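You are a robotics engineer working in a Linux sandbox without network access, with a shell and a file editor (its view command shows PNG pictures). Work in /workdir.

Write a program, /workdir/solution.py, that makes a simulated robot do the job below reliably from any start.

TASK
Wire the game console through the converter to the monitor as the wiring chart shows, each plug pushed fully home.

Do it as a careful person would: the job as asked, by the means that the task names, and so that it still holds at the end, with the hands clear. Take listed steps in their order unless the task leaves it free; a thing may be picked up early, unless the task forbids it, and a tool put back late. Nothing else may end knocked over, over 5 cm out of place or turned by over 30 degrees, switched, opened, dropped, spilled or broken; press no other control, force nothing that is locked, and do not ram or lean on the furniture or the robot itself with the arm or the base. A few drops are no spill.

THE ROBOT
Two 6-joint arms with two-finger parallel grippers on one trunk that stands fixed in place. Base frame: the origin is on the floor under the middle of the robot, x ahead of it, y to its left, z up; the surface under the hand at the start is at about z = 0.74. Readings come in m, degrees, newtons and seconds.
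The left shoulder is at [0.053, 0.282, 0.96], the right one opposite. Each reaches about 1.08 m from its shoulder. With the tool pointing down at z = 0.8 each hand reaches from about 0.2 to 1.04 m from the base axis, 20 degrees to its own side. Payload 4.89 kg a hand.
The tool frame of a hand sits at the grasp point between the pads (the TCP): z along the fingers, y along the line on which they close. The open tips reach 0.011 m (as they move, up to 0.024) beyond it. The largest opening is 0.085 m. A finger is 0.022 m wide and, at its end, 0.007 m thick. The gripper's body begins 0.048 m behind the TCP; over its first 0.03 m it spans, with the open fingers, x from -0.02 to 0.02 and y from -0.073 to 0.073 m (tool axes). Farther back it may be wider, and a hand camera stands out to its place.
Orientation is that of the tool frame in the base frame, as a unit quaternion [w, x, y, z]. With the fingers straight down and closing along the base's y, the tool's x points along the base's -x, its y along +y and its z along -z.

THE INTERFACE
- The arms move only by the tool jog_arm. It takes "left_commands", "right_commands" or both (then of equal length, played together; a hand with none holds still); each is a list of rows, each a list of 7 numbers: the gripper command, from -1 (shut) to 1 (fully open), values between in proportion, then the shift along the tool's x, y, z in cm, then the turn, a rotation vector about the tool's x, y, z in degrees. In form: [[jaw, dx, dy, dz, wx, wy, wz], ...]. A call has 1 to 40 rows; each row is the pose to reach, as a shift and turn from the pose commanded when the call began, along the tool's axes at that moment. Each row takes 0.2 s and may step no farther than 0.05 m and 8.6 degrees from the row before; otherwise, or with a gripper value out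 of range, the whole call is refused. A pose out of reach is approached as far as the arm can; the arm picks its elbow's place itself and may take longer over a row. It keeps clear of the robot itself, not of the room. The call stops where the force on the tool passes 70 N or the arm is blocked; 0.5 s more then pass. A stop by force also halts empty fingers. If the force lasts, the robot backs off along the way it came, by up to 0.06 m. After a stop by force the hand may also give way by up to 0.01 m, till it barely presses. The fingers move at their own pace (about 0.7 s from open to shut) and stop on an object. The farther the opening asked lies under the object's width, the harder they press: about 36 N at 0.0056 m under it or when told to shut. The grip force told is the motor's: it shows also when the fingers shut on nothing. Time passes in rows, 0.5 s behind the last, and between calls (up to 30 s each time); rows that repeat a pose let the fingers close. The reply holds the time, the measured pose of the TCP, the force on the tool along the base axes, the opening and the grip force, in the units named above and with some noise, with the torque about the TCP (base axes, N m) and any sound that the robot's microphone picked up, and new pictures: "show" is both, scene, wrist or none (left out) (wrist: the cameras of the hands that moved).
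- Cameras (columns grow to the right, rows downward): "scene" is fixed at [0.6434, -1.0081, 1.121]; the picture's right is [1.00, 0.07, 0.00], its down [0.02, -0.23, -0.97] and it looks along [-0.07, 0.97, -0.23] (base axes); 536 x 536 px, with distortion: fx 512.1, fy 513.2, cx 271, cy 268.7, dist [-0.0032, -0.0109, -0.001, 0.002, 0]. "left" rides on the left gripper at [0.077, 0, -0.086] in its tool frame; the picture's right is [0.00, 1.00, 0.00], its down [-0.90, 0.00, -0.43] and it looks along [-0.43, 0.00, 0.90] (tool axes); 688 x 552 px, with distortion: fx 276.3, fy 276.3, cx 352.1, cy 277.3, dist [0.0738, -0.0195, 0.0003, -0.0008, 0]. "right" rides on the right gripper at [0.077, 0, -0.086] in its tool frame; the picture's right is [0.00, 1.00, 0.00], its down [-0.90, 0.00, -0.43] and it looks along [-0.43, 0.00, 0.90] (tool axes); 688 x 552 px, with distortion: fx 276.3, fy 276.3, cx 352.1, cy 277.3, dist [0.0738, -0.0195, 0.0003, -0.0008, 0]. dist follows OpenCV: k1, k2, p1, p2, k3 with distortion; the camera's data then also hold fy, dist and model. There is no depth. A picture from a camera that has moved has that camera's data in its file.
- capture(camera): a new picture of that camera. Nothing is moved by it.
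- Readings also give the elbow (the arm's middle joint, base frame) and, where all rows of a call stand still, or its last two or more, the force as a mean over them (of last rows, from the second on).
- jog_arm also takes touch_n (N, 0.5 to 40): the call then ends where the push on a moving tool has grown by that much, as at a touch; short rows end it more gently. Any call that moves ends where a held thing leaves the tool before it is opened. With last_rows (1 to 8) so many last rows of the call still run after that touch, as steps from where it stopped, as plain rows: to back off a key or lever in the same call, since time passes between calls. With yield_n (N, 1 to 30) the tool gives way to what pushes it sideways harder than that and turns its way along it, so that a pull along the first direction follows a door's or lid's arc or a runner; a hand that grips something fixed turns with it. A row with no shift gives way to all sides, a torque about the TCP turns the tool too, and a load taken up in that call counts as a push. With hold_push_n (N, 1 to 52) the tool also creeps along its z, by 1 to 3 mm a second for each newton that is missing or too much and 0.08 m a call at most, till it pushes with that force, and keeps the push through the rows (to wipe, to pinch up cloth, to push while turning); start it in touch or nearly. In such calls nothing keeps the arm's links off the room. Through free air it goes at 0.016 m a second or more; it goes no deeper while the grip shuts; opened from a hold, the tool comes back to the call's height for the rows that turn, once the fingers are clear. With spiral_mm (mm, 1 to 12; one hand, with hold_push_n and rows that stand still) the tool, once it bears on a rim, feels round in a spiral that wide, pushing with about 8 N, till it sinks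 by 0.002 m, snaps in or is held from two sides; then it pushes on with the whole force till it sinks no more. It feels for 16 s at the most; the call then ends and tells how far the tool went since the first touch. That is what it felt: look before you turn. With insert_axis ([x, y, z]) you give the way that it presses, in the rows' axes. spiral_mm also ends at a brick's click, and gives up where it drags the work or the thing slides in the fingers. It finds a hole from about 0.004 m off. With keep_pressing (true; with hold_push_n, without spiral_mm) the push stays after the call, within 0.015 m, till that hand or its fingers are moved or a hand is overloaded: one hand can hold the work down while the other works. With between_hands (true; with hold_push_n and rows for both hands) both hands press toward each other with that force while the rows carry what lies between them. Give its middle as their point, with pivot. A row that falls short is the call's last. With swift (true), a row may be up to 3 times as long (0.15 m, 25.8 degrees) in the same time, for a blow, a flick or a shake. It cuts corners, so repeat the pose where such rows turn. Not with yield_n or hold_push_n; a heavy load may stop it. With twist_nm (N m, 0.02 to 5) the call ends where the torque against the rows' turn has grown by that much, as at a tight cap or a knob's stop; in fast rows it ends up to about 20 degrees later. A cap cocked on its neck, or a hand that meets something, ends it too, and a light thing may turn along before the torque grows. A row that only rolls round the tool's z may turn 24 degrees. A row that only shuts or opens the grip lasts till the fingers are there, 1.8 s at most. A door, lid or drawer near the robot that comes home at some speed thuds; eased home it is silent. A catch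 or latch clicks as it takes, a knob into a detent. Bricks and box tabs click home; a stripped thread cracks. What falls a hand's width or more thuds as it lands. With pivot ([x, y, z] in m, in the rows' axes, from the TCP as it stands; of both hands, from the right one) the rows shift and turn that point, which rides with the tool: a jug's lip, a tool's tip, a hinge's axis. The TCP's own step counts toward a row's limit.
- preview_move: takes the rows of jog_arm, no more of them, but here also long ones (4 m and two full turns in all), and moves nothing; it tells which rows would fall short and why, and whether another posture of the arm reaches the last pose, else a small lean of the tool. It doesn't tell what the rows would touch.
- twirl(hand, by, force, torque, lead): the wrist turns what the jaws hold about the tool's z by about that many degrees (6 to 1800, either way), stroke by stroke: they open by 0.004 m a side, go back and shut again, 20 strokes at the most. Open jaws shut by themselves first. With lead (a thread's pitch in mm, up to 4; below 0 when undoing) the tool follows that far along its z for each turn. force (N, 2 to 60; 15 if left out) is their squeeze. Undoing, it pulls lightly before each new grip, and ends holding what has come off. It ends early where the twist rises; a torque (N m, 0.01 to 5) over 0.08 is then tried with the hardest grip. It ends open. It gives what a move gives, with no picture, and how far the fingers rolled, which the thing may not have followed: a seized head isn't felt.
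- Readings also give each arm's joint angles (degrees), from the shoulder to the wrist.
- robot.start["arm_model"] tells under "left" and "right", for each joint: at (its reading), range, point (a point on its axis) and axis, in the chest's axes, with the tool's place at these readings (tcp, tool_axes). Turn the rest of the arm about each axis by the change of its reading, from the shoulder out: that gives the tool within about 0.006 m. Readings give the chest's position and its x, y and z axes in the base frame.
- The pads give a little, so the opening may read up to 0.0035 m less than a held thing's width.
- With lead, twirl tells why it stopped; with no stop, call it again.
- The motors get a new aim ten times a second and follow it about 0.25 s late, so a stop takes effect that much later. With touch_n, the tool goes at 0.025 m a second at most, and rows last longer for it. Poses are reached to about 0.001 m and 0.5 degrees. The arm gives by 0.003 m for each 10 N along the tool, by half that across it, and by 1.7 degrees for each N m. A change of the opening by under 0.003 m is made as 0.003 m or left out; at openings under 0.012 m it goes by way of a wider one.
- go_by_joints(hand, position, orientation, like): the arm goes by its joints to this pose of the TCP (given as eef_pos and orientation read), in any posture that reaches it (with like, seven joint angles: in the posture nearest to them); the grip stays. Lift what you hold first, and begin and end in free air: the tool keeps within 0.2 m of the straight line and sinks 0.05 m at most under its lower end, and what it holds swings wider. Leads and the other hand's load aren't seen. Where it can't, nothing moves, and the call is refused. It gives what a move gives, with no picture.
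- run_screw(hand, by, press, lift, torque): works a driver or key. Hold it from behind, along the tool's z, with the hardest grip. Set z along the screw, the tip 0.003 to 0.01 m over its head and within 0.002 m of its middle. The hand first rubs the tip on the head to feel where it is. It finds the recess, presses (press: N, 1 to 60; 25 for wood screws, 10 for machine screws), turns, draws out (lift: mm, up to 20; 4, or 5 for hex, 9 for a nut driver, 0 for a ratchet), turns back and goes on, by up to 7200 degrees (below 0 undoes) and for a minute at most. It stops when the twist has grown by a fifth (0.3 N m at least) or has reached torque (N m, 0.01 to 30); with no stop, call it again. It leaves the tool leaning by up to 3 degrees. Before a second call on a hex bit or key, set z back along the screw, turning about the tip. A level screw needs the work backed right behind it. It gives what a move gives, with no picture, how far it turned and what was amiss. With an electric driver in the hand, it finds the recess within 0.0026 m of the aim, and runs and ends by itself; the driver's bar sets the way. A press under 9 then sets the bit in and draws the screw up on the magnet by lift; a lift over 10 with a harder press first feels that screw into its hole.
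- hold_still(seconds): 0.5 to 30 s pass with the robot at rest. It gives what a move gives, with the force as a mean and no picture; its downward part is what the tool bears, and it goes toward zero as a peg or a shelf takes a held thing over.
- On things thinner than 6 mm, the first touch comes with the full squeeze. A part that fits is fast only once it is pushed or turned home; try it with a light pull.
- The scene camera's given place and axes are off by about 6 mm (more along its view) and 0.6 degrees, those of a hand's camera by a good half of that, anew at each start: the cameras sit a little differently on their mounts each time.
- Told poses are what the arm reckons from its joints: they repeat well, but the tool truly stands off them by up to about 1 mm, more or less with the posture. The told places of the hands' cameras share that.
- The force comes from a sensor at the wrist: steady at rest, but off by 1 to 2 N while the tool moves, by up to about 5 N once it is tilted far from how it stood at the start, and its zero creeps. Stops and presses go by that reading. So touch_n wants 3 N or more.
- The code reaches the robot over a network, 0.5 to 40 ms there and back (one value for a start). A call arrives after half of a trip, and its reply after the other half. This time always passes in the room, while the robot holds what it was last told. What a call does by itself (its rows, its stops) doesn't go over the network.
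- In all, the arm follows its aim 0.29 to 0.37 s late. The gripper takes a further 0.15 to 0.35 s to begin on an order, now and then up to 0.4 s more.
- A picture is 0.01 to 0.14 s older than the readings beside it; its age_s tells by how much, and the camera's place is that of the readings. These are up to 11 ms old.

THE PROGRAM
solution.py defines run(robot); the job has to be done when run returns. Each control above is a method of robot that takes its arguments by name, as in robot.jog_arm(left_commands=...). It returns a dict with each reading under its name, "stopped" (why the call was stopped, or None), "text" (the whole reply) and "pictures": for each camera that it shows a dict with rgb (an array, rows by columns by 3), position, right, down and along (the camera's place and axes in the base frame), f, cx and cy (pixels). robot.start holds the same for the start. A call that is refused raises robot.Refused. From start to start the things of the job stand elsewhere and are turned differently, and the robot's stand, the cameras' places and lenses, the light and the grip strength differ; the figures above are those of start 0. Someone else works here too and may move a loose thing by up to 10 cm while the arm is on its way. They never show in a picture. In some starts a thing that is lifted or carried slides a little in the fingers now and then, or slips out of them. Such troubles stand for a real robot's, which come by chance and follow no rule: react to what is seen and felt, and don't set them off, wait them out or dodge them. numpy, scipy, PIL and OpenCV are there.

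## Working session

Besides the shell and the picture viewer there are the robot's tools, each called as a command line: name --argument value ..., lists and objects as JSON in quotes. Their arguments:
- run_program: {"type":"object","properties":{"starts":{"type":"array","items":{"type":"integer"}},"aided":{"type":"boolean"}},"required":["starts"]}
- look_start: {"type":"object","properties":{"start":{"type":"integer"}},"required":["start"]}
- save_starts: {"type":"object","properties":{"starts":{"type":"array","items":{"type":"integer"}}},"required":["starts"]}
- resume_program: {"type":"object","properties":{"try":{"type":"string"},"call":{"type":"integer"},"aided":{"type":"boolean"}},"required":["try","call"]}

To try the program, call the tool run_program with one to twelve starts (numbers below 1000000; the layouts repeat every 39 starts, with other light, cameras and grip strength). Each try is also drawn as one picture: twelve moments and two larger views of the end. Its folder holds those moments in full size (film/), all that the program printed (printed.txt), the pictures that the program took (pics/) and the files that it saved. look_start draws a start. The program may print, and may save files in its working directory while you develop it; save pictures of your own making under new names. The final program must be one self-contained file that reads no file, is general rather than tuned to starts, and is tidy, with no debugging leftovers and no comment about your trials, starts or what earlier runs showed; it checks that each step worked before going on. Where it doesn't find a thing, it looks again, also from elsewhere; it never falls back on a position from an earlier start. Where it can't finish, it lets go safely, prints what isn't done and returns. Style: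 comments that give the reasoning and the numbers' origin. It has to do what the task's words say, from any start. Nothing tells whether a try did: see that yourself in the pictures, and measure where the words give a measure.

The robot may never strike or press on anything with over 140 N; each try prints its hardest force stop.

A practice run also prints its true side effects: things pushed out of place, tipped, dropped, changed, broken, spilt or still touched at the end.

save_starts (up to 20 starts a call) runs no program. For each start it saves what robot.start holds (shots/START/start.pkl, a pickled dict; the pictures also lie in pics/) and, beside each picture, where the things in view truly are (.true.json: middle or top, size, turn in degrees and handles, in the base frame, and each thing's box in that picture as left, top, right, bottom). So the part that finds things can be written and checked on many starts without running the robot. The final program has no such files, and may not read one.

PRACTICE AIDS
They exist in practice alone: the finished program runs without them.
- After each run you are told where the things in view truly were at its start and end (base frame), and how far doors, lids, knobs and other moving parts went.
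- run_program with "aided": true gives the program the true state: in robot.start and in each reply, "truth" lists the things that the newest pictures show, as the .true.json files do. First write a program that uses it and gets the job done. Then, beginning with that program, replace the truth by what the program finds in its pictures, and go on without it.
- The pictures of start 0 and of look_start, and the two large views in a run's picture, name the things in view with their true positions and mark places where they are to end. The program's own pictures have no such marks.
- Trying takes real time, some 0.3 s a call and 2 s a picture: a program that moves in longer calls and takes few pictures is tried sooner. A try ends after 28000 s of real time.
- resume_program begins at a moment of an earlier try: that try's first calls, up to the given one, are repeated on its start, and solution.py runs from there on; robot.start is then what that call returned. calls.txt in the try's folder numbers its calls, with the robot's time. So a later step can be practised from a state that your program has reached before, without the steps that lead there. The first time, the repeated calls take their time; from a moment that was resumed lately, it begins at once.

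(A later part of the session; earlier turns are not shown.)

run_program --starts '[118,119,120,121,123,124,125,126,127,128,151,130]'

```text
start 118: the program ran to its end; ended at 455 s after 188 calls; force stops 0; side effects: none; picture: runs/035_start118/film.png
truly, at the start (base frame, m): video lead middle [0.521, 0.075, 0.743]; video lead plug middle [0.542, -0.064, 0.747], turned -158.0 degrees; video lead plug middle [0.602, -0.04, 0.747], turned -158.0 degrees; sound lead middle [0.458, -0.019, 0.742]; sound lead plug middle [0.528, -0.232, 0.746], turned -156.0 degrees; sound lead plug middle [0.568, -0.214, 0.746], turned -156.0 degrees; power lead middle [0.761, -0.211, 0.742]; power lead plug middle [0.66, -0.157, 0.746], turned 72.0 degrees; power lead plug middle [0.674, -0.115, 0.745], turned 72.0 degrees; screen lead middle [0.919, -0.302, 0.742]; screen lead plug middle [0.806, -0.216, 0.745], turned 44.0 degrees; screen lead plug middle [0.838, -0.186, 0.745], turned 44.0 degrees; game console middle [0.679, 0.167, 0.774], turned -47.0 degrees; light switch rocker middle [0.872, 0.236, 1.193], turned to 7.0 degrees (shut -7.0, open 7.0); door lever middle [0.609, 0.554, 1.021], turned to -0.0 degrees (shut 0.0, open 40.0)
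truly, at the end (base frame, m): video lead middle [0.539, -0.088, 0.75]; video lead plug middle [0.684, -0.06, 0.773], turned -45.0 degrees; video lead plug middle [0.614, 0.027, 0.774], turned -47.0 degrees; sound lead middle [0.665, -0.224, 0.751]; sound lead plug middle [0.979, -0.285, 0.774], turned -44.0 degrees; sound lead plug middle [0.574, 0.078, 0.774], turned -46.0 degrees; power lead middle [0.721, -0.214, 0.757]; power lead plug middle [0.727, -0.096, 0.774], turned -45.0 degrees; power lead plug middle [0.856, -0.171, 0.774], turned -44.0 degrees; screen lead middle [0.779, -0.294, 0.751]; screen lead plug middle [0.76, -0.13, 0.774], turned -45.0 degrees; screen lead plug middle [0.937, -0.248, 0.774], turned -44.0 degrees; door lever middle [0.609, 0.554, 1.021], turned to -0.0 degrees (shut 0.0, open 40.0); door middle [0.404, 0.758, 0.999], turned to 0.0 degrees (shut 0.0, open 100.0)
truly, parts that move: light switch rocker turns from -7 (shut) to 7 (open) degrees: 7 at the start, 7 to 7 on the way, 7 at the end; door lever turns from 0 (shut) to 40 (open) degrees: -0 at the start, -0 to -0 on the way, -0 at the end; door turns from 0 (shut) to 100 (open) degrees: 0 at the start, 0 to 0 on the way, 0 at the end
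t 454.9 seated 8

start 119: the program ran to its end; ended at 419 s after 169 calls; force stops 0; side effects: none; picture: runs/035_start119/film.png
truly, at the start (base frame, m): video lead middle [0.442, 0.199, 0.743]; video lead plug middle [0.435, 0.059, 0.747], turned -169.0 degrees; video lead plug middle [0.498, 0.071, 0.747], turned -169.0 degrees; sound lead middle [0.322, 0.081, 0.741]; sound lead plug middle [0.447, -0.105, 0.746], turned -140.0 degrees; sound lead plug middle [0.481, -0.077, 0.746], turned -140.0 degrees; power lead middle [0.58, -0.158, 0.742]; power lead plug middle [0.529, -0.042, 0.746], turned 14.0 degrees; power lead plug middle [0.572, -0.031, 0.745], turned 14.0 degrees; screen lead middle [0.721, -0.095, 0.742]; screen lead plug middle [0.612, -0.005, 0.745], turned 42.0 degrees; screen lead plug middle [0.645, 0.024, 0.745], turned 42.0 degrees; light switch rocker middle [0.802, 0.377, 1.193], turned to 7.0 degrees (shut -7.0, open 7.0); game console middle [0.597, 0.312, 0.774], turned -43.0 degrees; door lever middle [0.538, 0.695, 1.021], turned to -0.0 degrees (shut 0.0, open 40.0)
truly, at the end (base frame, m): video lead middle [0.472, 0.045, 0.753]; video lead plug middle [0.613, 0.082, 0.774], turned -45.0 degrees; video lead plug middle [0.542, 0.168, 0.774], turned -43.0 degrees; sound lead middle [0.602, -0.093, 0.751]; sound lead plug middle [0.908, -0.148, 0.774], turned -36.0 degrees; sound lead plug middle [0.499, 0.216, 0.774], turned -43.0 degrees; power lead middle [0.636, -0.094, 0.756]; power lead plug middle [0.656, 0.045, 0.774], turned -45.0 degrees; power lead plug middle [0.77, -0.052, 0.773], turned -36.0 degrees; screen lead middle [0.699, -0.156, 0.753]; screen lead plug middle [0.69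, 0.011, 0.774], turned -45.0 degrees; screen lead plug middle [0.862, -0.118, 0.774], turned -36.0 degrees; door lever middle [0.538, 0.695, 1.021], turned to -0.0 degrees (shut 0.0, open 40.0); door middle [0.334, 0.899, 0.999], turned to 0.0 degrees (shut 0.0, open 100.0)
truly, parts that move: light switch rocker turns from -7 (shut) to 7 (open) degrees: 7 at the start, 7 to 7 on the way, 7 at the end; door lever turns from 0 (shut) to 40 (open) degrees: -0 at the start, -0 to -0 on the way, -0 at the end; door turns from 0 (shut) to 100 (open) degrees: 0 at the start, 0 to 0 on the way, 0 at the end
t 418.5 seated 8

start 120: the program ran to its end; ended at 382 s after 160 calls; force stops 0; side effects: none; picture: runs/035_start120/film.png
truly, at the start (base frame, m): video lead middle [0.387, 0.224, 0.742]; video lead plug middle [0.488, 0.127, 0.747], turned -121.0 degrees; video lead plug middle [0.521, 0.182, 0.747], turned -121.0 degrees; sound lead middle [0.502, 0.036, 0.742]; sound lead plug middle [0.642, -0.139, 0.746], turned -136.0 degrees; sound lead plug middle [0.672, -0.109, 0.746], turned -133.0 degrees; power lead middle [0.694, -0.079, 0.743]; power lead plug middle [0.579, -0.028, 0.746], turned 56.0 degrees; power lead plug middle [0.604, 0.009, 0.745], turned 56.0 degrees; screen lead middle [0.885, -0.127, 0.742]; screen lead plug middle [0.769, -0.046, 0.745], turned 46.0 degrees; screen lead plug middle [0.799, -0.014, 0.745], turned 46.0 degrees; light switch rocker middle [0.837, 0.413, 1.193], turned to 7.0 degrees (shut -7.0, open 7.0); door lever middle [0.573, 0.731, 1.021], turned to -0.0 degrees (shut 0.0, open 40.0); game console middle [0.626, 0.332, 0.774], turned -41.0 degrees
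truly, at the end (base frame, m): video lead middle [0.521, 0.053, 0.753]; video lead plug middle [0.649, 0.117, 0.774], turned -45.0 degrees; video lead plug middle [0.574, 0.186, 0.774], turned -41.0 degrees; sound lead middle [0.618, -0.067, 0.752]; sound lead plug middle [0.935, -0.106, 0.774], turned -47.0 degrees; sound lead plug middle [0.53, 0.233, 0.774], turned -41.0 degrees; power lead middle [0.685, -0.047, 0.755]; power lead plug middle [0.691, 0.08, 0.774], turned -45.0 degrees; power lead plug middle [0.818, 0.016, 0.774], turned -47.0 degrees; screen lead middle [0.741, -0.116, 0.752]; screen lead plug middle [0.725, 0.046, 0.774], turned -45.0 degrees; screen lead plug middle [0.895, -0.067, 0.774], turned -47.0 degrees; door lever middle [0.573, 0.731, 1.021], turned to -0.0 degrees (shut 0.0, open 40.0); door middle [0.369, 0.935, 0.999], turned to 0.0 degrees (shut 0.0, open 100.0)
truly, parts that move: light switch rocker turns from -7 (shut) to 7 (open) degrees: 7 at the start, 7 to 7 on the way, 7 at the end; door lever turns from 0 (shut) to 40 (open) degrees: -0 at the start, -0 to -0 on the way, -0 at the end; door turns from 0 (shut) to 100 (open) degrees: 0 at the start, 0 to 0 on the way, 0 at the end
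t 381.8 seated 8

start 121: the program ran to its end; ended at 392 s after 164 calls; force stops 0; side effects: none; picture: runs/035_start121/film.png
truly, at the start (base frame, m): video lead middle [0.344, 0.228, 0.743]; video lead plug middle [0.464, 0.156, 0.747], turned -108.0 degrees; video lead plug middle [0.483, 0.217, 0.747], turned -108.0 degrees; sound lead middle [0.481, 0.28, 0.742]; sound lead plug middle [0.569, 0.086, 0.746], turned -151.0 degrees; sound lead plug middle [0.608, 0.107, 0.746], turned -151.0 degrees; power lead middle [0.605, -0.086, 0.742]; power lead plug middle [0.517, 0.005, 0.746], turned 34.0 degrees; power lead plug middle [0.554, 0.029, 0.745], turned 34.0 degrees; screen lead middle [0.816, -0.029, 0.742]; screen lead plug middle [0.698, 0.049, 0.745], turned 47.0 degrees; screen lead plug middle [0.727, 0.082, 0.745], turned 47.0 degrees; game console middle [0.635, 0.414, 0.774], turned -41.0 degrees; light switch rocker middle [0.837, 0.483, 1.193], turned to 7.0 degrees (shut -7.0, open 7.0); door lever middle [0.573, 0.801, 1.021], turned to -0.0 degrees (shut 0.0, open 40.0)
truly, at the end (base frame, m): video lead middle [0.518, 0.137, 0.753]; video lead plug middle [0.649, 0.188, 0.774], turned -45.0 degrees; video lead plug middle [0.583, 0.268, 0.774], turned -41.0 degrees; sound lead middle [0.623, 0.074, 0.751]; sound lead plug middle [0.917, -0.057, 0.774], turned -42.0 degrees; sound lead plug middle [0.539, 0.315, 0.774], turned -41.0 degrees; power lead middle [0.658, 0.015, 0.756]; power lead plug middle [0.691, 0.151, 0.774], turned -45.0 degrees; power lead plug middle [0.79, 0.053, 0.774], turned -42.0 degrees; screen lead middle [0.807, -0.005, 0.752]; screen lead plug middle [0.725, 0.117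, 0.774], turned -45.0 degrees; screen lead plug middle [0.873, -0.022, 0.774], turned -42.0 degrees; door lever middle [0.573, 0.801, 1.021], turned to -0.0 degrees (shut 0.0, open 40.0); door middle [0.369, 1.006, 0.999], turned to 0.0 degrees (shut 0.0, open 100.0)
truly, parts that move: light switch rocker turns from -7 (shut) to 7 (open) degrees: 7 at the start, 7 to 7 on the way, 7 at the end; door lever turns from 0 (shut) to 40 (open) degrees: -0 at the start, -0 to -0 on the way, -0 at the end; door turns from 0 (shut) to 100 (open) degrees: 0 at the start, 0 to 0 on the way, 0 at the end
t 392.4 seated 8

start 123: the program ran to its end; ended at 519 s after 228 calls; force stops 0; side effects: none; picture: runs/035_start123/film.png
truly, at the start (base frame, m): video lead middle [0.549, 0.168, 0.743]; video lead plug middle [0.597, 0.036, 0.747], turned -147.0 degrees; video lead plug middle [0.65, 0.071, 0.747], turned -147.0 degrees; sound lead middle [0.489, -0.015, 0.742]; sound lead plug middle [0.609, -0.179, 0.746], turned -169.0 degrees; sound lead plug middle [0.652, -0.17, 0.746], turned -169.0 degrees; power lead middle [0.704, -0.166, 0.742]; power lead plug middle [0.607, -0.084, 0.746], turned 40.0 degrees; power lead plug middle [0.641, -0.056, 0.745], turned 40.0 degrees; screen lead middle [0.789, -0.098, 0.742]; screen lead plug middle [0.686, 0.0, 0.745], turned 37.0 degrees; screen lead plug middle [0.721, 0.027, 0.745], turned 37.0 degrees; game console middle [0.669, 0.307, 0.774], turned -41.0 degrees; light switch rocker middle [0.872, 0.377, 1.193], turned to 7.0 degrees (shut -7.0, open 7.0)
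truly, at the end (base frame, m): video lead middle [0.546, 0.042, 0.751]; video lead plug middle [0.684, 0.081, 0.773], turned -45.0 degrees; video lead plug middle [0.618, 0.163, 0.772], turned -41.0 degrees; sound lead middle [0.663, -0.108, 0.752]; sound lead plug middle [0.957, -0.166, 0.774], turned -40.0 degrees; sound lead plug middle [0.574, 0.21, 0.774], turned -41.0 degrees; power lead middle [0.692, -0.092, 0.757]; power lead plug middle [0.727, 0.045, 0.774], turned -45.0 degrees; power lead plug middle [0.826, -0.061, 0.774], turned -40.0 degrees; screen lead middle [0.752, -0.158, 0.754]; screen lead plug middle [0.76, 0.011, 0.774], turned -45.0 degrees; screen lead plug middle [0.912, -0.133, 0.774], turned -40.0 degrees; door lever middle [0.609, 0.695, 1.021], turned to -0.0 degrees (shut 0.0, open 40.0); door middle [0.404, 0.899, 0.999], turned to 0.0 degrees (shut 0.0, open 100.0)
truly, parts that move: light switch rocker turns from -7 (shut) to 7 (open) degrees: 7 at the start, 7 to 7 on the way, 7 at the end; door lever turns from 0 (shut) to 40 (open) degrees: -0 at the start, -0 to -0 on the way, -0 at the end; door turns from 0 (shut) to 100 (open) degrees: 0 at the start, 0 to 0 on the way, 0 at the end
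t 518.9 seated 8

start 124: the program ran to its end; ended at 390 s after 170 calls; force stops 0; side effects: none; picture: runs/035_start124/film.png
truly, at the start (base frame, m): video lead middle [0.543, 0.242, 0.742]; video lead plug middle [0.555, 0.102, 0.747], turned -162.0 degrees; video lead plug middle [0.616, 0.121, 0.747], turned -162.0 degrees; sound lead middle [0.553, -0.047, 0.742]; sound lead plug middle [0.669, -0.238, 0.746], turned -143.0 degrees; sound lead plug middle [0.705, -0.212, 0.746], turned -144.0 degrees; power lead middle [0.683, -0.167, 0.743]; power lead plug middle [0.604, -0.069, 0.746], turned 27.0 degrees; power lead plug middle [0.642, -0.047, 0.745], turned 29.0 degrees; screen lead middle [0.761, -0.131, 0.742]; screen lead plug middle [0.69, -0.008, 0.745], turned 21.0 degrees; screen lead plug middle [0.731, 0.007, 0.745], turned 21.0 degrees; game console middle [0.725, 0.283, 0.774], turned -43.0 degrees; light switch rocker middle [0.908, 0.342, 1.193], turned to 7.0 degrees (shut -7.0, open 7.0)
truly, at the end (base frame, m): video lead middle [0.581, 0.027, 0.751]; video lead plug middle [0.719, 0.046, 0.774], turned -45.0 degrees; video lead plug middle [0.668, 0.14, 0.774], turned -43.0 degrees; sound lead middle [0.71, -0.138, 0.751]; sound lead plug middle [1.005, -0.192, 0.774], turned -39.0 degrees; sound lead plug middle [0.625, 0.189, 0.774], turned -43.0 degrees; power lead middle [0.739, -0.129, 0.757]; power lead plug middle [0.762, 0.01, 0.774], turned -45.0 degrees; power lead plug middle [0.873, -0.088, 0.774], turned -39.0 degrees; screen lead middle [0.794, -0.189, 0.753]; screen lead plug middle [0.796, -0.025, 0.774], turned -45.0 degrees; screen lead plug middle [0.96, -0.159, 0.774],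 turned -39.0 degrees; door lever middle [0.644, 0.66, 1.021], turned to -0.0 degrees (shut 0.0, open 40.0); door middle [0.44, 0.864, 0.999], turned to 0.0 degrees (shut 0.0, open 100.0)
truly, parts that move: light switch rocker turns from -7 (shut) to 7 (open) degrees: 7 at the start, 7 to 7 on the way, 7 at the end; door lever turns from 0 (shut) to 40 (open) degrees: -0 at the start, -0 to -0 on the way, -0 at the end; door turns from 0 (shut) to 100 (open) degrees: 0 at the start, 0 to 0 on the way, 0 at the end
t 390.3 seated 8

start 125: the program ran to its end; ended at 538 s after 257 calls; force stops 0; side effects: none; picture: runs/035_start125/film.png
truly, at the start (base frame, m): video lead middle [0.436, 0.191, 0.742]; video lead plug middle [0.44, 0.051, 0.747], turned -165.0 degrees; video lead plug middle [0.502, 0.067, 0.747], turned -165.0 degrees; sound lead middle [0.363, 0.01, 0.742]; sound lead plug middle [0.506, -0.162, 0.746], turned -134.0 degrees; sound lead plug middle [0.537, -0.131, 0.746], turned -135.0 degrees; power lead middle [0.668, -0.142, 0.742]; power lead plug middle [0.56, -0.097, 0.746], turned 74.0 degrees; power lead plug middle [0.573, -0.054, 0.745], turned 74.0 degrees; screen lead middle [0.822, -0.226, 0.742]; screen lead plug middle [0.712, -0.138, 0.745], turned 42.0 degrees; screen lead plug middle [0.744, -0.108, 0.745], turned 42.0 degrees; light switch rocker middle [0.837, 0.342, 1.193], turned to 7.0 degrees (shut -7.0, open 7.0); game console middle [0.637, 0.276, 0.774], turned -40.0 degrees; door lever middle [0.573, 0.66, 1.021], turned to -0.0 degrees (shut 0.0, open 40.0)
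truly, at the end (base frame, m): video lead middle [0.512, 0.008, 0.753]; video lead plug middle [0.649, 0.046, 0.774], turned -45.0 degrees; video lead plug middle [0.587, 0.131, 0.774], turned -40.0 degrees; sound lead middle [0.604, -0.134, 0.751]; sound lead plug middle [0.912, -0.202, 0.774], turned -53.0 degrees; sound lead plug middle [0.542, 0.177, 0.774], turned -41.0 degrees; power lead middle [0.679, -0.146, 0.749]; power lead plug middle [0.632, -0.021, 0.746], turned 21.0 degrees; power lead plug middle [0.81, -0.069, 0.774], turned -53.0 degrees; screen lead middle [0.715, -0.188, 0.753]; screen lead plug middle [0.725, -0.025, 0.773], turned -45.0 degrees; screen lead plug middle [0.877, -0.159, 0.774], turned -53.0 degrees; door lever middle [0.573, 0.66, 1.021], turned to -0.0 degrees (shut 0.0, open 40.0); door middle [0.369, 0.864, 0.999], turned to 0.0 degrees (shut 0.0, open 100.0)
truly, parts that move: light switch rocker turns from -7 (shut) to 7 (open) degrees: 7 at the start, 7 to 7 on the way, 7 at the end; door lever turns from 0 (shut) to 40 (open) degrees: -0 at the start, -0 to -0 on the way, -0 at the end; door turns from 0 (shut) to 100 (open) degrees: 0 at the start, 0 to 0 on the way, 0 at the end
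Not done: no plug in converter 5 V IN
t 537.6 seated 7

start 126: the program ran to its end; ended at 1193 s after 474 calls; force stops 0; side effects: none; picture: runs/035_start126/film.png
truly, at the start (base frame, m): video lead middle [0.429, 0.188, 0.742]; video lead plug middle [0.506, 0.071, 0.747], turned -134.0 degrees; video lead plug middle [0.55, 0.117, 0.747], turned -134.0 degrees; sound lead middle [0.433, -0.057, 0.742]; sound lead plug middle [0.587, -0.219, 0.746], turned -131.0 degrees; sound lead plug middle [0.612, -0.19, 0.746], turned -133.0 degrees; power lead middle [0.644, -0.215, 0.742]; power lead plug middle [0.564, -0.117, 0.746], turned 27.0 degrees; power lead plug middle [0.601, -0.096, 0.745], turned 30.0 degrees; screen lead middle [0.805, -0.22, 0.742]; screen lead plug middle [0.71, -0.116, 0.745], turned 34.0 degrees; screen lead plug middle [0.746, -0.092, 0.745], turned 34.0 degrees; game console middle [0.636, 0.269, 0.774], turned -45.0 degrees; light switch rocker middle [0.837, 0.342, 1.193], turned to 7.0 degrees (shut -7.0, open 7.0); door lever middle [0.573, 0.66, 1.021], turned to -0.0 degrees (shut 0.0, open 40.0)
truly, at the end (base frame, m): video lead middle [0.608, -0.028, 0.762]; video lead plug middle [0.649, 0.046, 0.774], turned -45.0 degrees; video lead plug middle [0.576, 0.127, 0.774], turned -44.0 degrees; sound lead middle [0.612, -0.126, 0.75]; sound lead plug middle [0.924, -0.197, 0.774], turned -49.0 degrees; sound lead plug middle [0.535, 0.176, 0.774], turned -44.0 degrees; power lead middle [0.679, -0.102, 0.76]; power lead plug middle [0.69, 0.009, 0.772], turned -42.0 degrees; power lead plug middle [0.811, -0.073, 0.774], turned -49.0 degrees; screen lead middle [0.72, -0.188, 0.753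]; screen lead plug middle [0.725, -0.025, 0.774], turned -45.0 degrees; screen lead plug middle [0.885, -0.157, 0.774], turned -49.0 degrees; door lever middle [0.573, 0.66, 1.021], turned to -0.0 degrees (shut 0.0, open 40.0); door middle [0.369, 0.864, 0.999], turned to 0.0 degrees (shut 0.0, open 100.0)
truly, parts that move: light switch rocker turns from -7 (shut) to 7 (open) degrees: 7 at the start, 7 to 7 on the way, 7 at the end; door lever turns from 0 (shut) to 40 (open) degrees: -0 at the start, -0 to -0 on the way, -0 at the end; door turns from 0 (shut) to 100 (open) degrees: 0 at the start, 0 to 0 on the way, 0 at the end
Not done: no plug in converter 5 V IN
t 1192.7 seated 7

start 127: the program ran to its end; ended at 454 s after 193 calls; force stops 0; side effects: none; picture: runs/035_start127/film.png
truly, at the start (base frame, m): video lead middle [0.435, 0.171, 0.743]; video lead plug middle [0.489, 0.041, 0.747], turned -144.0 degrees; video lead plug middle [0.541, 0.079, 0.747], turned -144.0 degrees; sound lead middle [0.384, 0.018, 0.742]; sound lead plug middle [0.514, -0.149, 0.746], turned -157.0 degrees; sound lead plug middle [0.554, -0.131, 0.746], turned -157.0 degrees; power lead middle [0.618, -0.12, 0.742]; power lead plug middle [0.518, -0.043, 0.746], turned 42.0 degrees; power lead plug middle [0.551, -0.014, 0.745], turned 42.0 degrees; screen lead middle [0.826, -0.172, 0.742]; screen lead plug middle [0.711, -0.09, 0.745], turned 46.0 degrees; screen lead plug middle [0.741, -0.059, 0.745], turned 46.0 degrees; light switch rocker middle [0.802, 0.377, 1.193], turned to 7.0 degrees (shut -7.0, open 7.0); game console middle [0.598, 0.296, 0.774], turned -45.0 degrees; door lever middle [0.538, 0.695, 1.021], turned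 to -0.0 degrees (shut 0.0, open 40.0)
truly, at the end (base frame, m): video lead middle [0.47, 0.038, 0.752]; video lead plug middle [0.613, 0.082, 0.774], turned -45.0 degrees; video lead plug middle [0.536, 0.156, 0.774], turned -45.0 degrees; sound lead middle [0.578, -0.108, 0.752]; sound lead plug middle [0.876, -0.17, 0.774], turned -45.0 degrees; sound lead plug middle [0.496, 0.206, 0.774], turned -45.0 degrees; power lead middle [0.623, -0.09, 0.757]; power lead plug middle [0.656, 0.045, 0.774], turned -45.0 degrees; power lead plug middle [0.756, -0.053, 0.774], turned -45.0 degrees; screen lead middle [0.675, -0.157, 0.753]; screen lead plug middle [0.69, 0.011, 0.774], turned -45.0 degrees; screen lead plug middle [0.835, -0.132, 0.774], turned -45.0 degrees; door lever middle [0.538, 0.695, 1.021], turned to -0.0 degrees (shut 0.0, open 40.0); door middle [0.334, 0.899, 0.999], turned to 0.0 degrees (shut 0.0, open 100.0)
truly, parts that move: light switch rocker turns from -7 (shut) to 7 (open) degrees: 7 at the start, 7 to 7 on the way, 7 at the end; door lever turns from 0 (shut) to 40 (open) degrees: -0 at the start, -0 to -0 on the way, -0 at the end; door turns from 0 (shut) to 100 (open) degrees: 0 at the start, 0 to 0 on the way, 0 at the end
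t 453.9 seated 8

start 128: the program ran to its end; ended at 366 s after 156 calls; force stops 0; side effects: none; picture: runs/035_start128/film.png
truly, at the start (base frame, m): video lead middle [0.498, 0.141, 0.742]; video lead plug middle [0.503, 0.001, 0.747], turned -165.0 degrees; video lead plug middle [0.565, 0.018, 0.747], turned -165.0 degrees; sound lead middle [0.552, -0.161, 0.742]; sound lead plug middle [0.684, -0.343, 0.746], turned -144.0 degrees; sound lead plug middle [0.726, -0.302, 0.746], turned -135.0 degrees; power lead middle [0.676, -0.333, 0.743]; power lead plug middle [0.611, -0.225, 0.746], turned 20.0 degrees; power lead plug middle [0.65, -0.209, 0.745], turned 22.0 degrees; screen lead middle [0.8, -0.293, 0.742]; screen lead plug middle [0.709, -0.185, 0.745], turned 31.0 degrees; screen lead plug middle [0.746, -0.162, 0.745], turned 31.0 degrees; light switch rocker middle [0.872, 0.236, 1.193], turned to 7.0 degrees (shut -7.0, open 7.0); game console middle [0.7, 0.163, 0.774], turned -57.0 degrees; door lever middle [0.609, 0.554, 1.021], turned to -0.0 degrees (shut 0.0, open 40.0)
truly, at the end (base frame, m): video lead middle [0.545, -0.095, 0.752]; video lead plug middle [0.684, -0.06, 0.774], turned -45.0 degrees; video lead plug middle [0.61, 0.038, 0.774], turned -57.0 degrees; sound lead middle [0.644, -0.205, 0.753]; sound lead plug middle [0.957, -0.297, 0.774], turned -49.0 degrees; sound lead plug middle [0.581, 0.095, 0.774], turned -57.0 degrees; power lead middle [0.711, -0.229, 0.758]; power lead plug middle [0.727, -0.096, 0.774], turned -45.0 degrees; power lead plug middle [0.844, -0.173, 0.774], turned -49.0 degrees; screen lead middle [0.753, -0.291, 0.753]; screen lead plug middle [0.761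, -0.13, 0.774], turned -45.0 degrees; screen lead plug middle [0.918, -0.257, 0.774], turned -49.0 degrees; door lever middle [0.609, 0.554, 1.021], turned to -0.0 degrees (shut 0.0, open 40.0); door middle [0.404, 0.758, 0.999], turned to 0.0 degrees (shut 0.0, open 100.0)
truly, parts that move: light switch rocker turns from -7 (shut) to 7 (open) degrees: 7 at the start, 7 to 7 on the way, 7 at the end; door lever turns from 0 (shut) to 40 (open) degrees: -0 at the start, -0 to -0 on the way, -0 at the end; door turns from 0 (shut) to 100 (open) degrees: 0 at the start, 0 to 0 on the way, 0 at the end
t 366.0 seated 8

start 151: the program ran to its end; ended at 28 s after 8 calls; force stops 0; side effects: none; picture: runs/035_start151/film.png
truly, at the start (base frame, m): video lead middle [0.408, -0.073, 0.742]; video lead plug middle [0.41, -0.213, 0.747], turned -166.0 degrees; video lead plug middle [0.472, -0.198, 0.747], turned -166.0 degrees; sound lead middle [0.262, -0.119, 0.74]; sound lead plug middle [0.253, -0.342, 0.746], turned -177.0 degrees; sound lead plug middle [0.298, -0.34, 0.746], turned -177.0 degrees; power lead middle [0.473, -0.452, 0.742]; power lead plug middle [0.416, -0.348, 0.746], turned 9.0 degrees; power lead plug middle [0.454, -0.321, 0.745], turned 19.0 degrees; screen lead middle [0.462, -0.562, 0.743]; screen lead plug middle [0.412, -0.425, 0.745], turned 12.0 degrees; screen lead plug middle [0.461, -0.424, 0.745], turned 13.0 degrees; rig monitor middle [0.607, -0.611, 0.852], turned -92.0 degrees; game console middle [0.635, -0.16, 0.774], turned -90.0 degrees; light switch rocker middle [0.834, -0.25, 1.193], turned to 7.0 degrees (shut -7.0, open 7.0)
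truly, at the end (base frame, m): video lead middle [0.408, -0.073, 0.742]; video lead plug middle [0.41, -0.213, 0.747], turned -166.0 degrees; video lead plug middle [0.472, -0.198, 0.747], turned -166.0 degrees; sound lead middle [0.262, -0.119, 0.74]; sound lead plug middle [0.253, -0.342, 0.746], turned -177.0 degrees; sound lead plug middle [0.298, -0.34, 0.746], turned -177.0 degrees; power lead middle [0.473, -0.452, 0.742]; power lead plug middle [0.416, -0.348, 0.746], turned 9.0 degrees; power lead plug middle [0.454, -0.321, 0.745], turned 19.0 degrees; screen lead middle [0.462, -0.562, 0.743]; screen lead plug middle [0.412, -0.425, 0.745], turned 12.0 degrees; screen lead plug middle [0.461, -0.424, 0.745], turned 13.0 degrees
truly, parts that move: light switch rocker turns from -7 (shut) to 7 (open) degrees: 7 at the start, 7 to 7 on the way, 7 at the end
Not done: no plug in monitor SOUND IN, converter VIDEO IN, console VIDEO OUT, console SOUND OUT, monitor INPUT B, monitor 5 V OUT, converter 5 V IN, converter SCREEN OUT
t 28.3 seated 0

start 130: the program ran to its end; ended at 395 s after 165 calls; force stops 0; side effects: none; picture: runs/035_start130/film.png
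truly, at the start (base frame, m): video lead middle [0.429, 0.27, 0.743]; video lead plug middle [0.494, 0.146, 0.747], turned -140.0 degrees; video lead plug middle [0.542, 0.187, 0.747], turned -140.0 degrees; sound lead middle [0.403, 0.005, 0.742]; sound lead plug middle [0.557, -0.157, 0.746], turned -131.0 degrees; sound lead plug middle [0.585, -0.124, 0.746], turned -131.0 degrees; power lead middle [0.66, -0.065, 0.742]; power lead plug middle [0.544, -0.013, 0.746], turned 58.0 degrees; power lead plug middle [0.57, 0.023, 0.745], turned 56.0 degrees; screen lead middle [0.762, -0.065, 0.742]; screen lead plug middle [0.657, 0.017, 0.745], turned 43.0 degrees; screen lead plug middle [0.675, 0.055, 0.745], turned 42.0 degrees; game console middle [0.599, 0.364, 0.774], turned -46.0 degrees; light switch rocker middle [0.802, 0.448, 1.193], turned to 7.0 degrees (shut -7.0, open 7.0); rig monitor middle [0.896, 0.023, 0.852], turned -50.0 degrees; door lever middle [0.538, 0.766, 1.021], turned to -0.0 degrees (shut 0.0, open 40.0)
truly, at the end (base frame, m): video lead middle [0.478, 0.096, 0.752]; video lead plug middle [0.613, 0.152, 0.774], turned -45.0 degrees; video lead plug middle [0.534, 0.225, 0.774], turned -46.0 degrees; sound lead middle [0.571, -0.024, 0.752]; sound lead plug middle [0.886, -0.096, 0.774], turned -50.0 degrees; sound lead plug middle [0.495, 0.275, 0.774], turned -46.0 degrees; power lead middle [0.634, -0.014, 0.756]; power lead plug middle [0.656, 0.116, 0.774], turned -45.0 degrees; power lead plug middle [0.775, 0.03, 0.774], turned -49.0 degrees; screen lead middle [0.681, -0.082, 0.754]; screen lead plug middle [0.69, 0.082, 0.774], turned -45.0 degrees; screen lead plug middle [0.848, -0.055, 0.774], turned -49.0 degrees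; door lever middle [0.538, 0.766, 1.021], turned to -0.0 degrees (shut 0.0, open 40.0); door middle [0.334, 0.97, 0.999], turned to 0.0 degrees (shut 0.0, open 100.0)
truly, parts that move: light switch rocker turns from -7 (shut) to 7 (open) degrees: 7 at the start, 7 to 7 on the way, 7 at the end; door lever turns from 0 (shut) to 40 (open) degrees: -0 at the start, -0 to -0 on the way, -0 at the end; door turns from 0 (shut) to 100 (open) degrees: 0 at the start, 0 to 0 on the way, 0 at the end
t 395.3 seated 8
```

```bash
cd /workdir; ./sm '035*'
```

```text
118(1):  |moni.SOUND |cons.SOUND |34 moni.INPUT v6 FETCH v7 FETCH v8 v9 FETCH v10 c32 |cons.VIDEO |98 conv.SCREE v14 v15 c17 FETCH v16 |moni.5VOUT |139 conv.VIDEO v20 c72 FETCH v21 c15 |162 conv.5VIN v23 checkT
119(2):  |moni.SOUND |cons.SOUND |39 cons.VIDEO v8 c45 FETCH v9 |conv.VIDEO |78 moni.INPUT v13 FETCH v14 |moni.5VOUT |119 conv.5VIN v18 c30 FETCH v19 |143 conv.SCREE v21 checkT
120(3):  |moni.SOUND |conv.VIDEO |cons.VIDEO |52 cons.SOUND v9 c41 FETCH v10 |76 moni.INPUT v12 FETCH v13 |conv.SCREE |moni.5VOUT |134 conv.5VIN v20 checkT
121(4):  |moni.SOUND |20 cons.VIDEO v4 c180 FETCH v5 |cons.SOUND |conv.VIDEO |74 moni.INPUT v11 FETCH v12 |100 moni.5VOUT v14 c50 FETCH v15 c16 |conv.SCREE |138 conv.5VIN v19 checkT
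123(6):  |moni.SOUND |22 cons.VIDEO v5 FETCH v6 c236 FETCH v7 |55 conv.VIDEO v9 c14 FETCH v10 |79 cons.SOUND v12 v13 FETCH v14 |104 moni.INPUT v16 FETCH v17 |moni.5VOUT |145 conv.5VIN v21 c38 FETCH v22 [plug slipped in fingers] |169 conv.5VIN v25 v26 [fingers did not close on plug] |conv.5VIN |202 conv.SCREE v29 checkT
124(7):  |moni.SOUND |20 moni.INPUT v4 FETCH v5 |conv.SCREE |59 cons.VIDEO v9 c24 FETCH v10 c21 |82 conv.VIDEO v12 c14 FETCH v13 |106 cons.SOUND v15 c37 FETCH v16 c16 |moni.5VOUT |144 conv.5VIN v20 checkT
125(8):  |moni.SOUND |cons.VIDEO |34 cons.SOUND v6 c61 FETCH v7 |conv.VIDEO |moni.INPUT |88 conv.SCREE v13 c31 FETCH v14 |moni.5VOUT |127 conv.5VIN v18 [plug slipped in fingers] |142 conv.5VIN v21 v22 [fingers did not close on plug] |156 conv.5VIN v23 [fingers did not close on plug] +++++++ |252 None. [no plug in converter 5 V IN]
126(9):  |moni.SOUND |conv.VIDEO |cons.VIDEO |52 cons.SOUND v9 v10 c34 FETCH v11 c16 |moni.INPUT |92 conv.5VIN v15 c14 FETCH v16 |conv.SCREE |133 moni.5VOUT v21 c132 FETCH v22 c135 FETCH v23 c127 FETCH v24 nosnap SHORT@181! 184SEE( converter 5 V IN 1.80)  checkF 196SEE( converter 5 V IN 1.84)  checkF |196 conv.5VIN v34 v35 v36 v37 v38 v39 v40 v41 v42 [its plug does not come to lie free] ++++++++ |468 None. [no plug in converter 5 V IN]
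127(10):  |moni.SOUND |22 cons.SOUND v5 v6 nosnap jabT SHORT@40! |41 cons.VIDEO v8 c17 FETCH v9 |65 conv.VIDEO v11 c110 FETCH v12 |89 moni.INPUT v14 FETCH v15 v16 c28 FETCH v17 |conv.SCREE |moni.5VOUT |158 conv.5VIN v24 c21 FETCH v25 checkT
128(11):  |moni.SOUND |conv.VIDEO |cons.VIDEO |52 cons.SOUND v9 c19 FETCH v10 |moni.INPUT |91 moni.5VOUT v14 c31 FETCH v15 |conv.5VIN |130 conv.SCREE v19 checkT
130(13):  |moni.SOUND |cons.SOUND |conv.VIDEO |57 cons.VIDEO v12 FETCH v13 |81 moni.INPUT v15 FETCH v16 |moni.5VOUT |conv.5VIN |137 conv.SCREE v23 checkT
151(34): |0  [hand cannot get beside monitor] [hand cannot get beside monitor] [hand cannot get beside monitor] [hand cannot get beside monitor] [hand cannot get beside monitor] [hand cannot get beside monitor] [hand cannot get beside monitor] [hand cannot get beside monitor] [hand cannot get beside monitor] [hand cannot get beside monitor] [no plug in monitor SOUND IN, converter VIDEO IN, console VIDEO OUT, console SOUND OUT, monitor INPUT B, monitor 5 V OUT, converter 5 V IN, converter SCREEN OUT]
```

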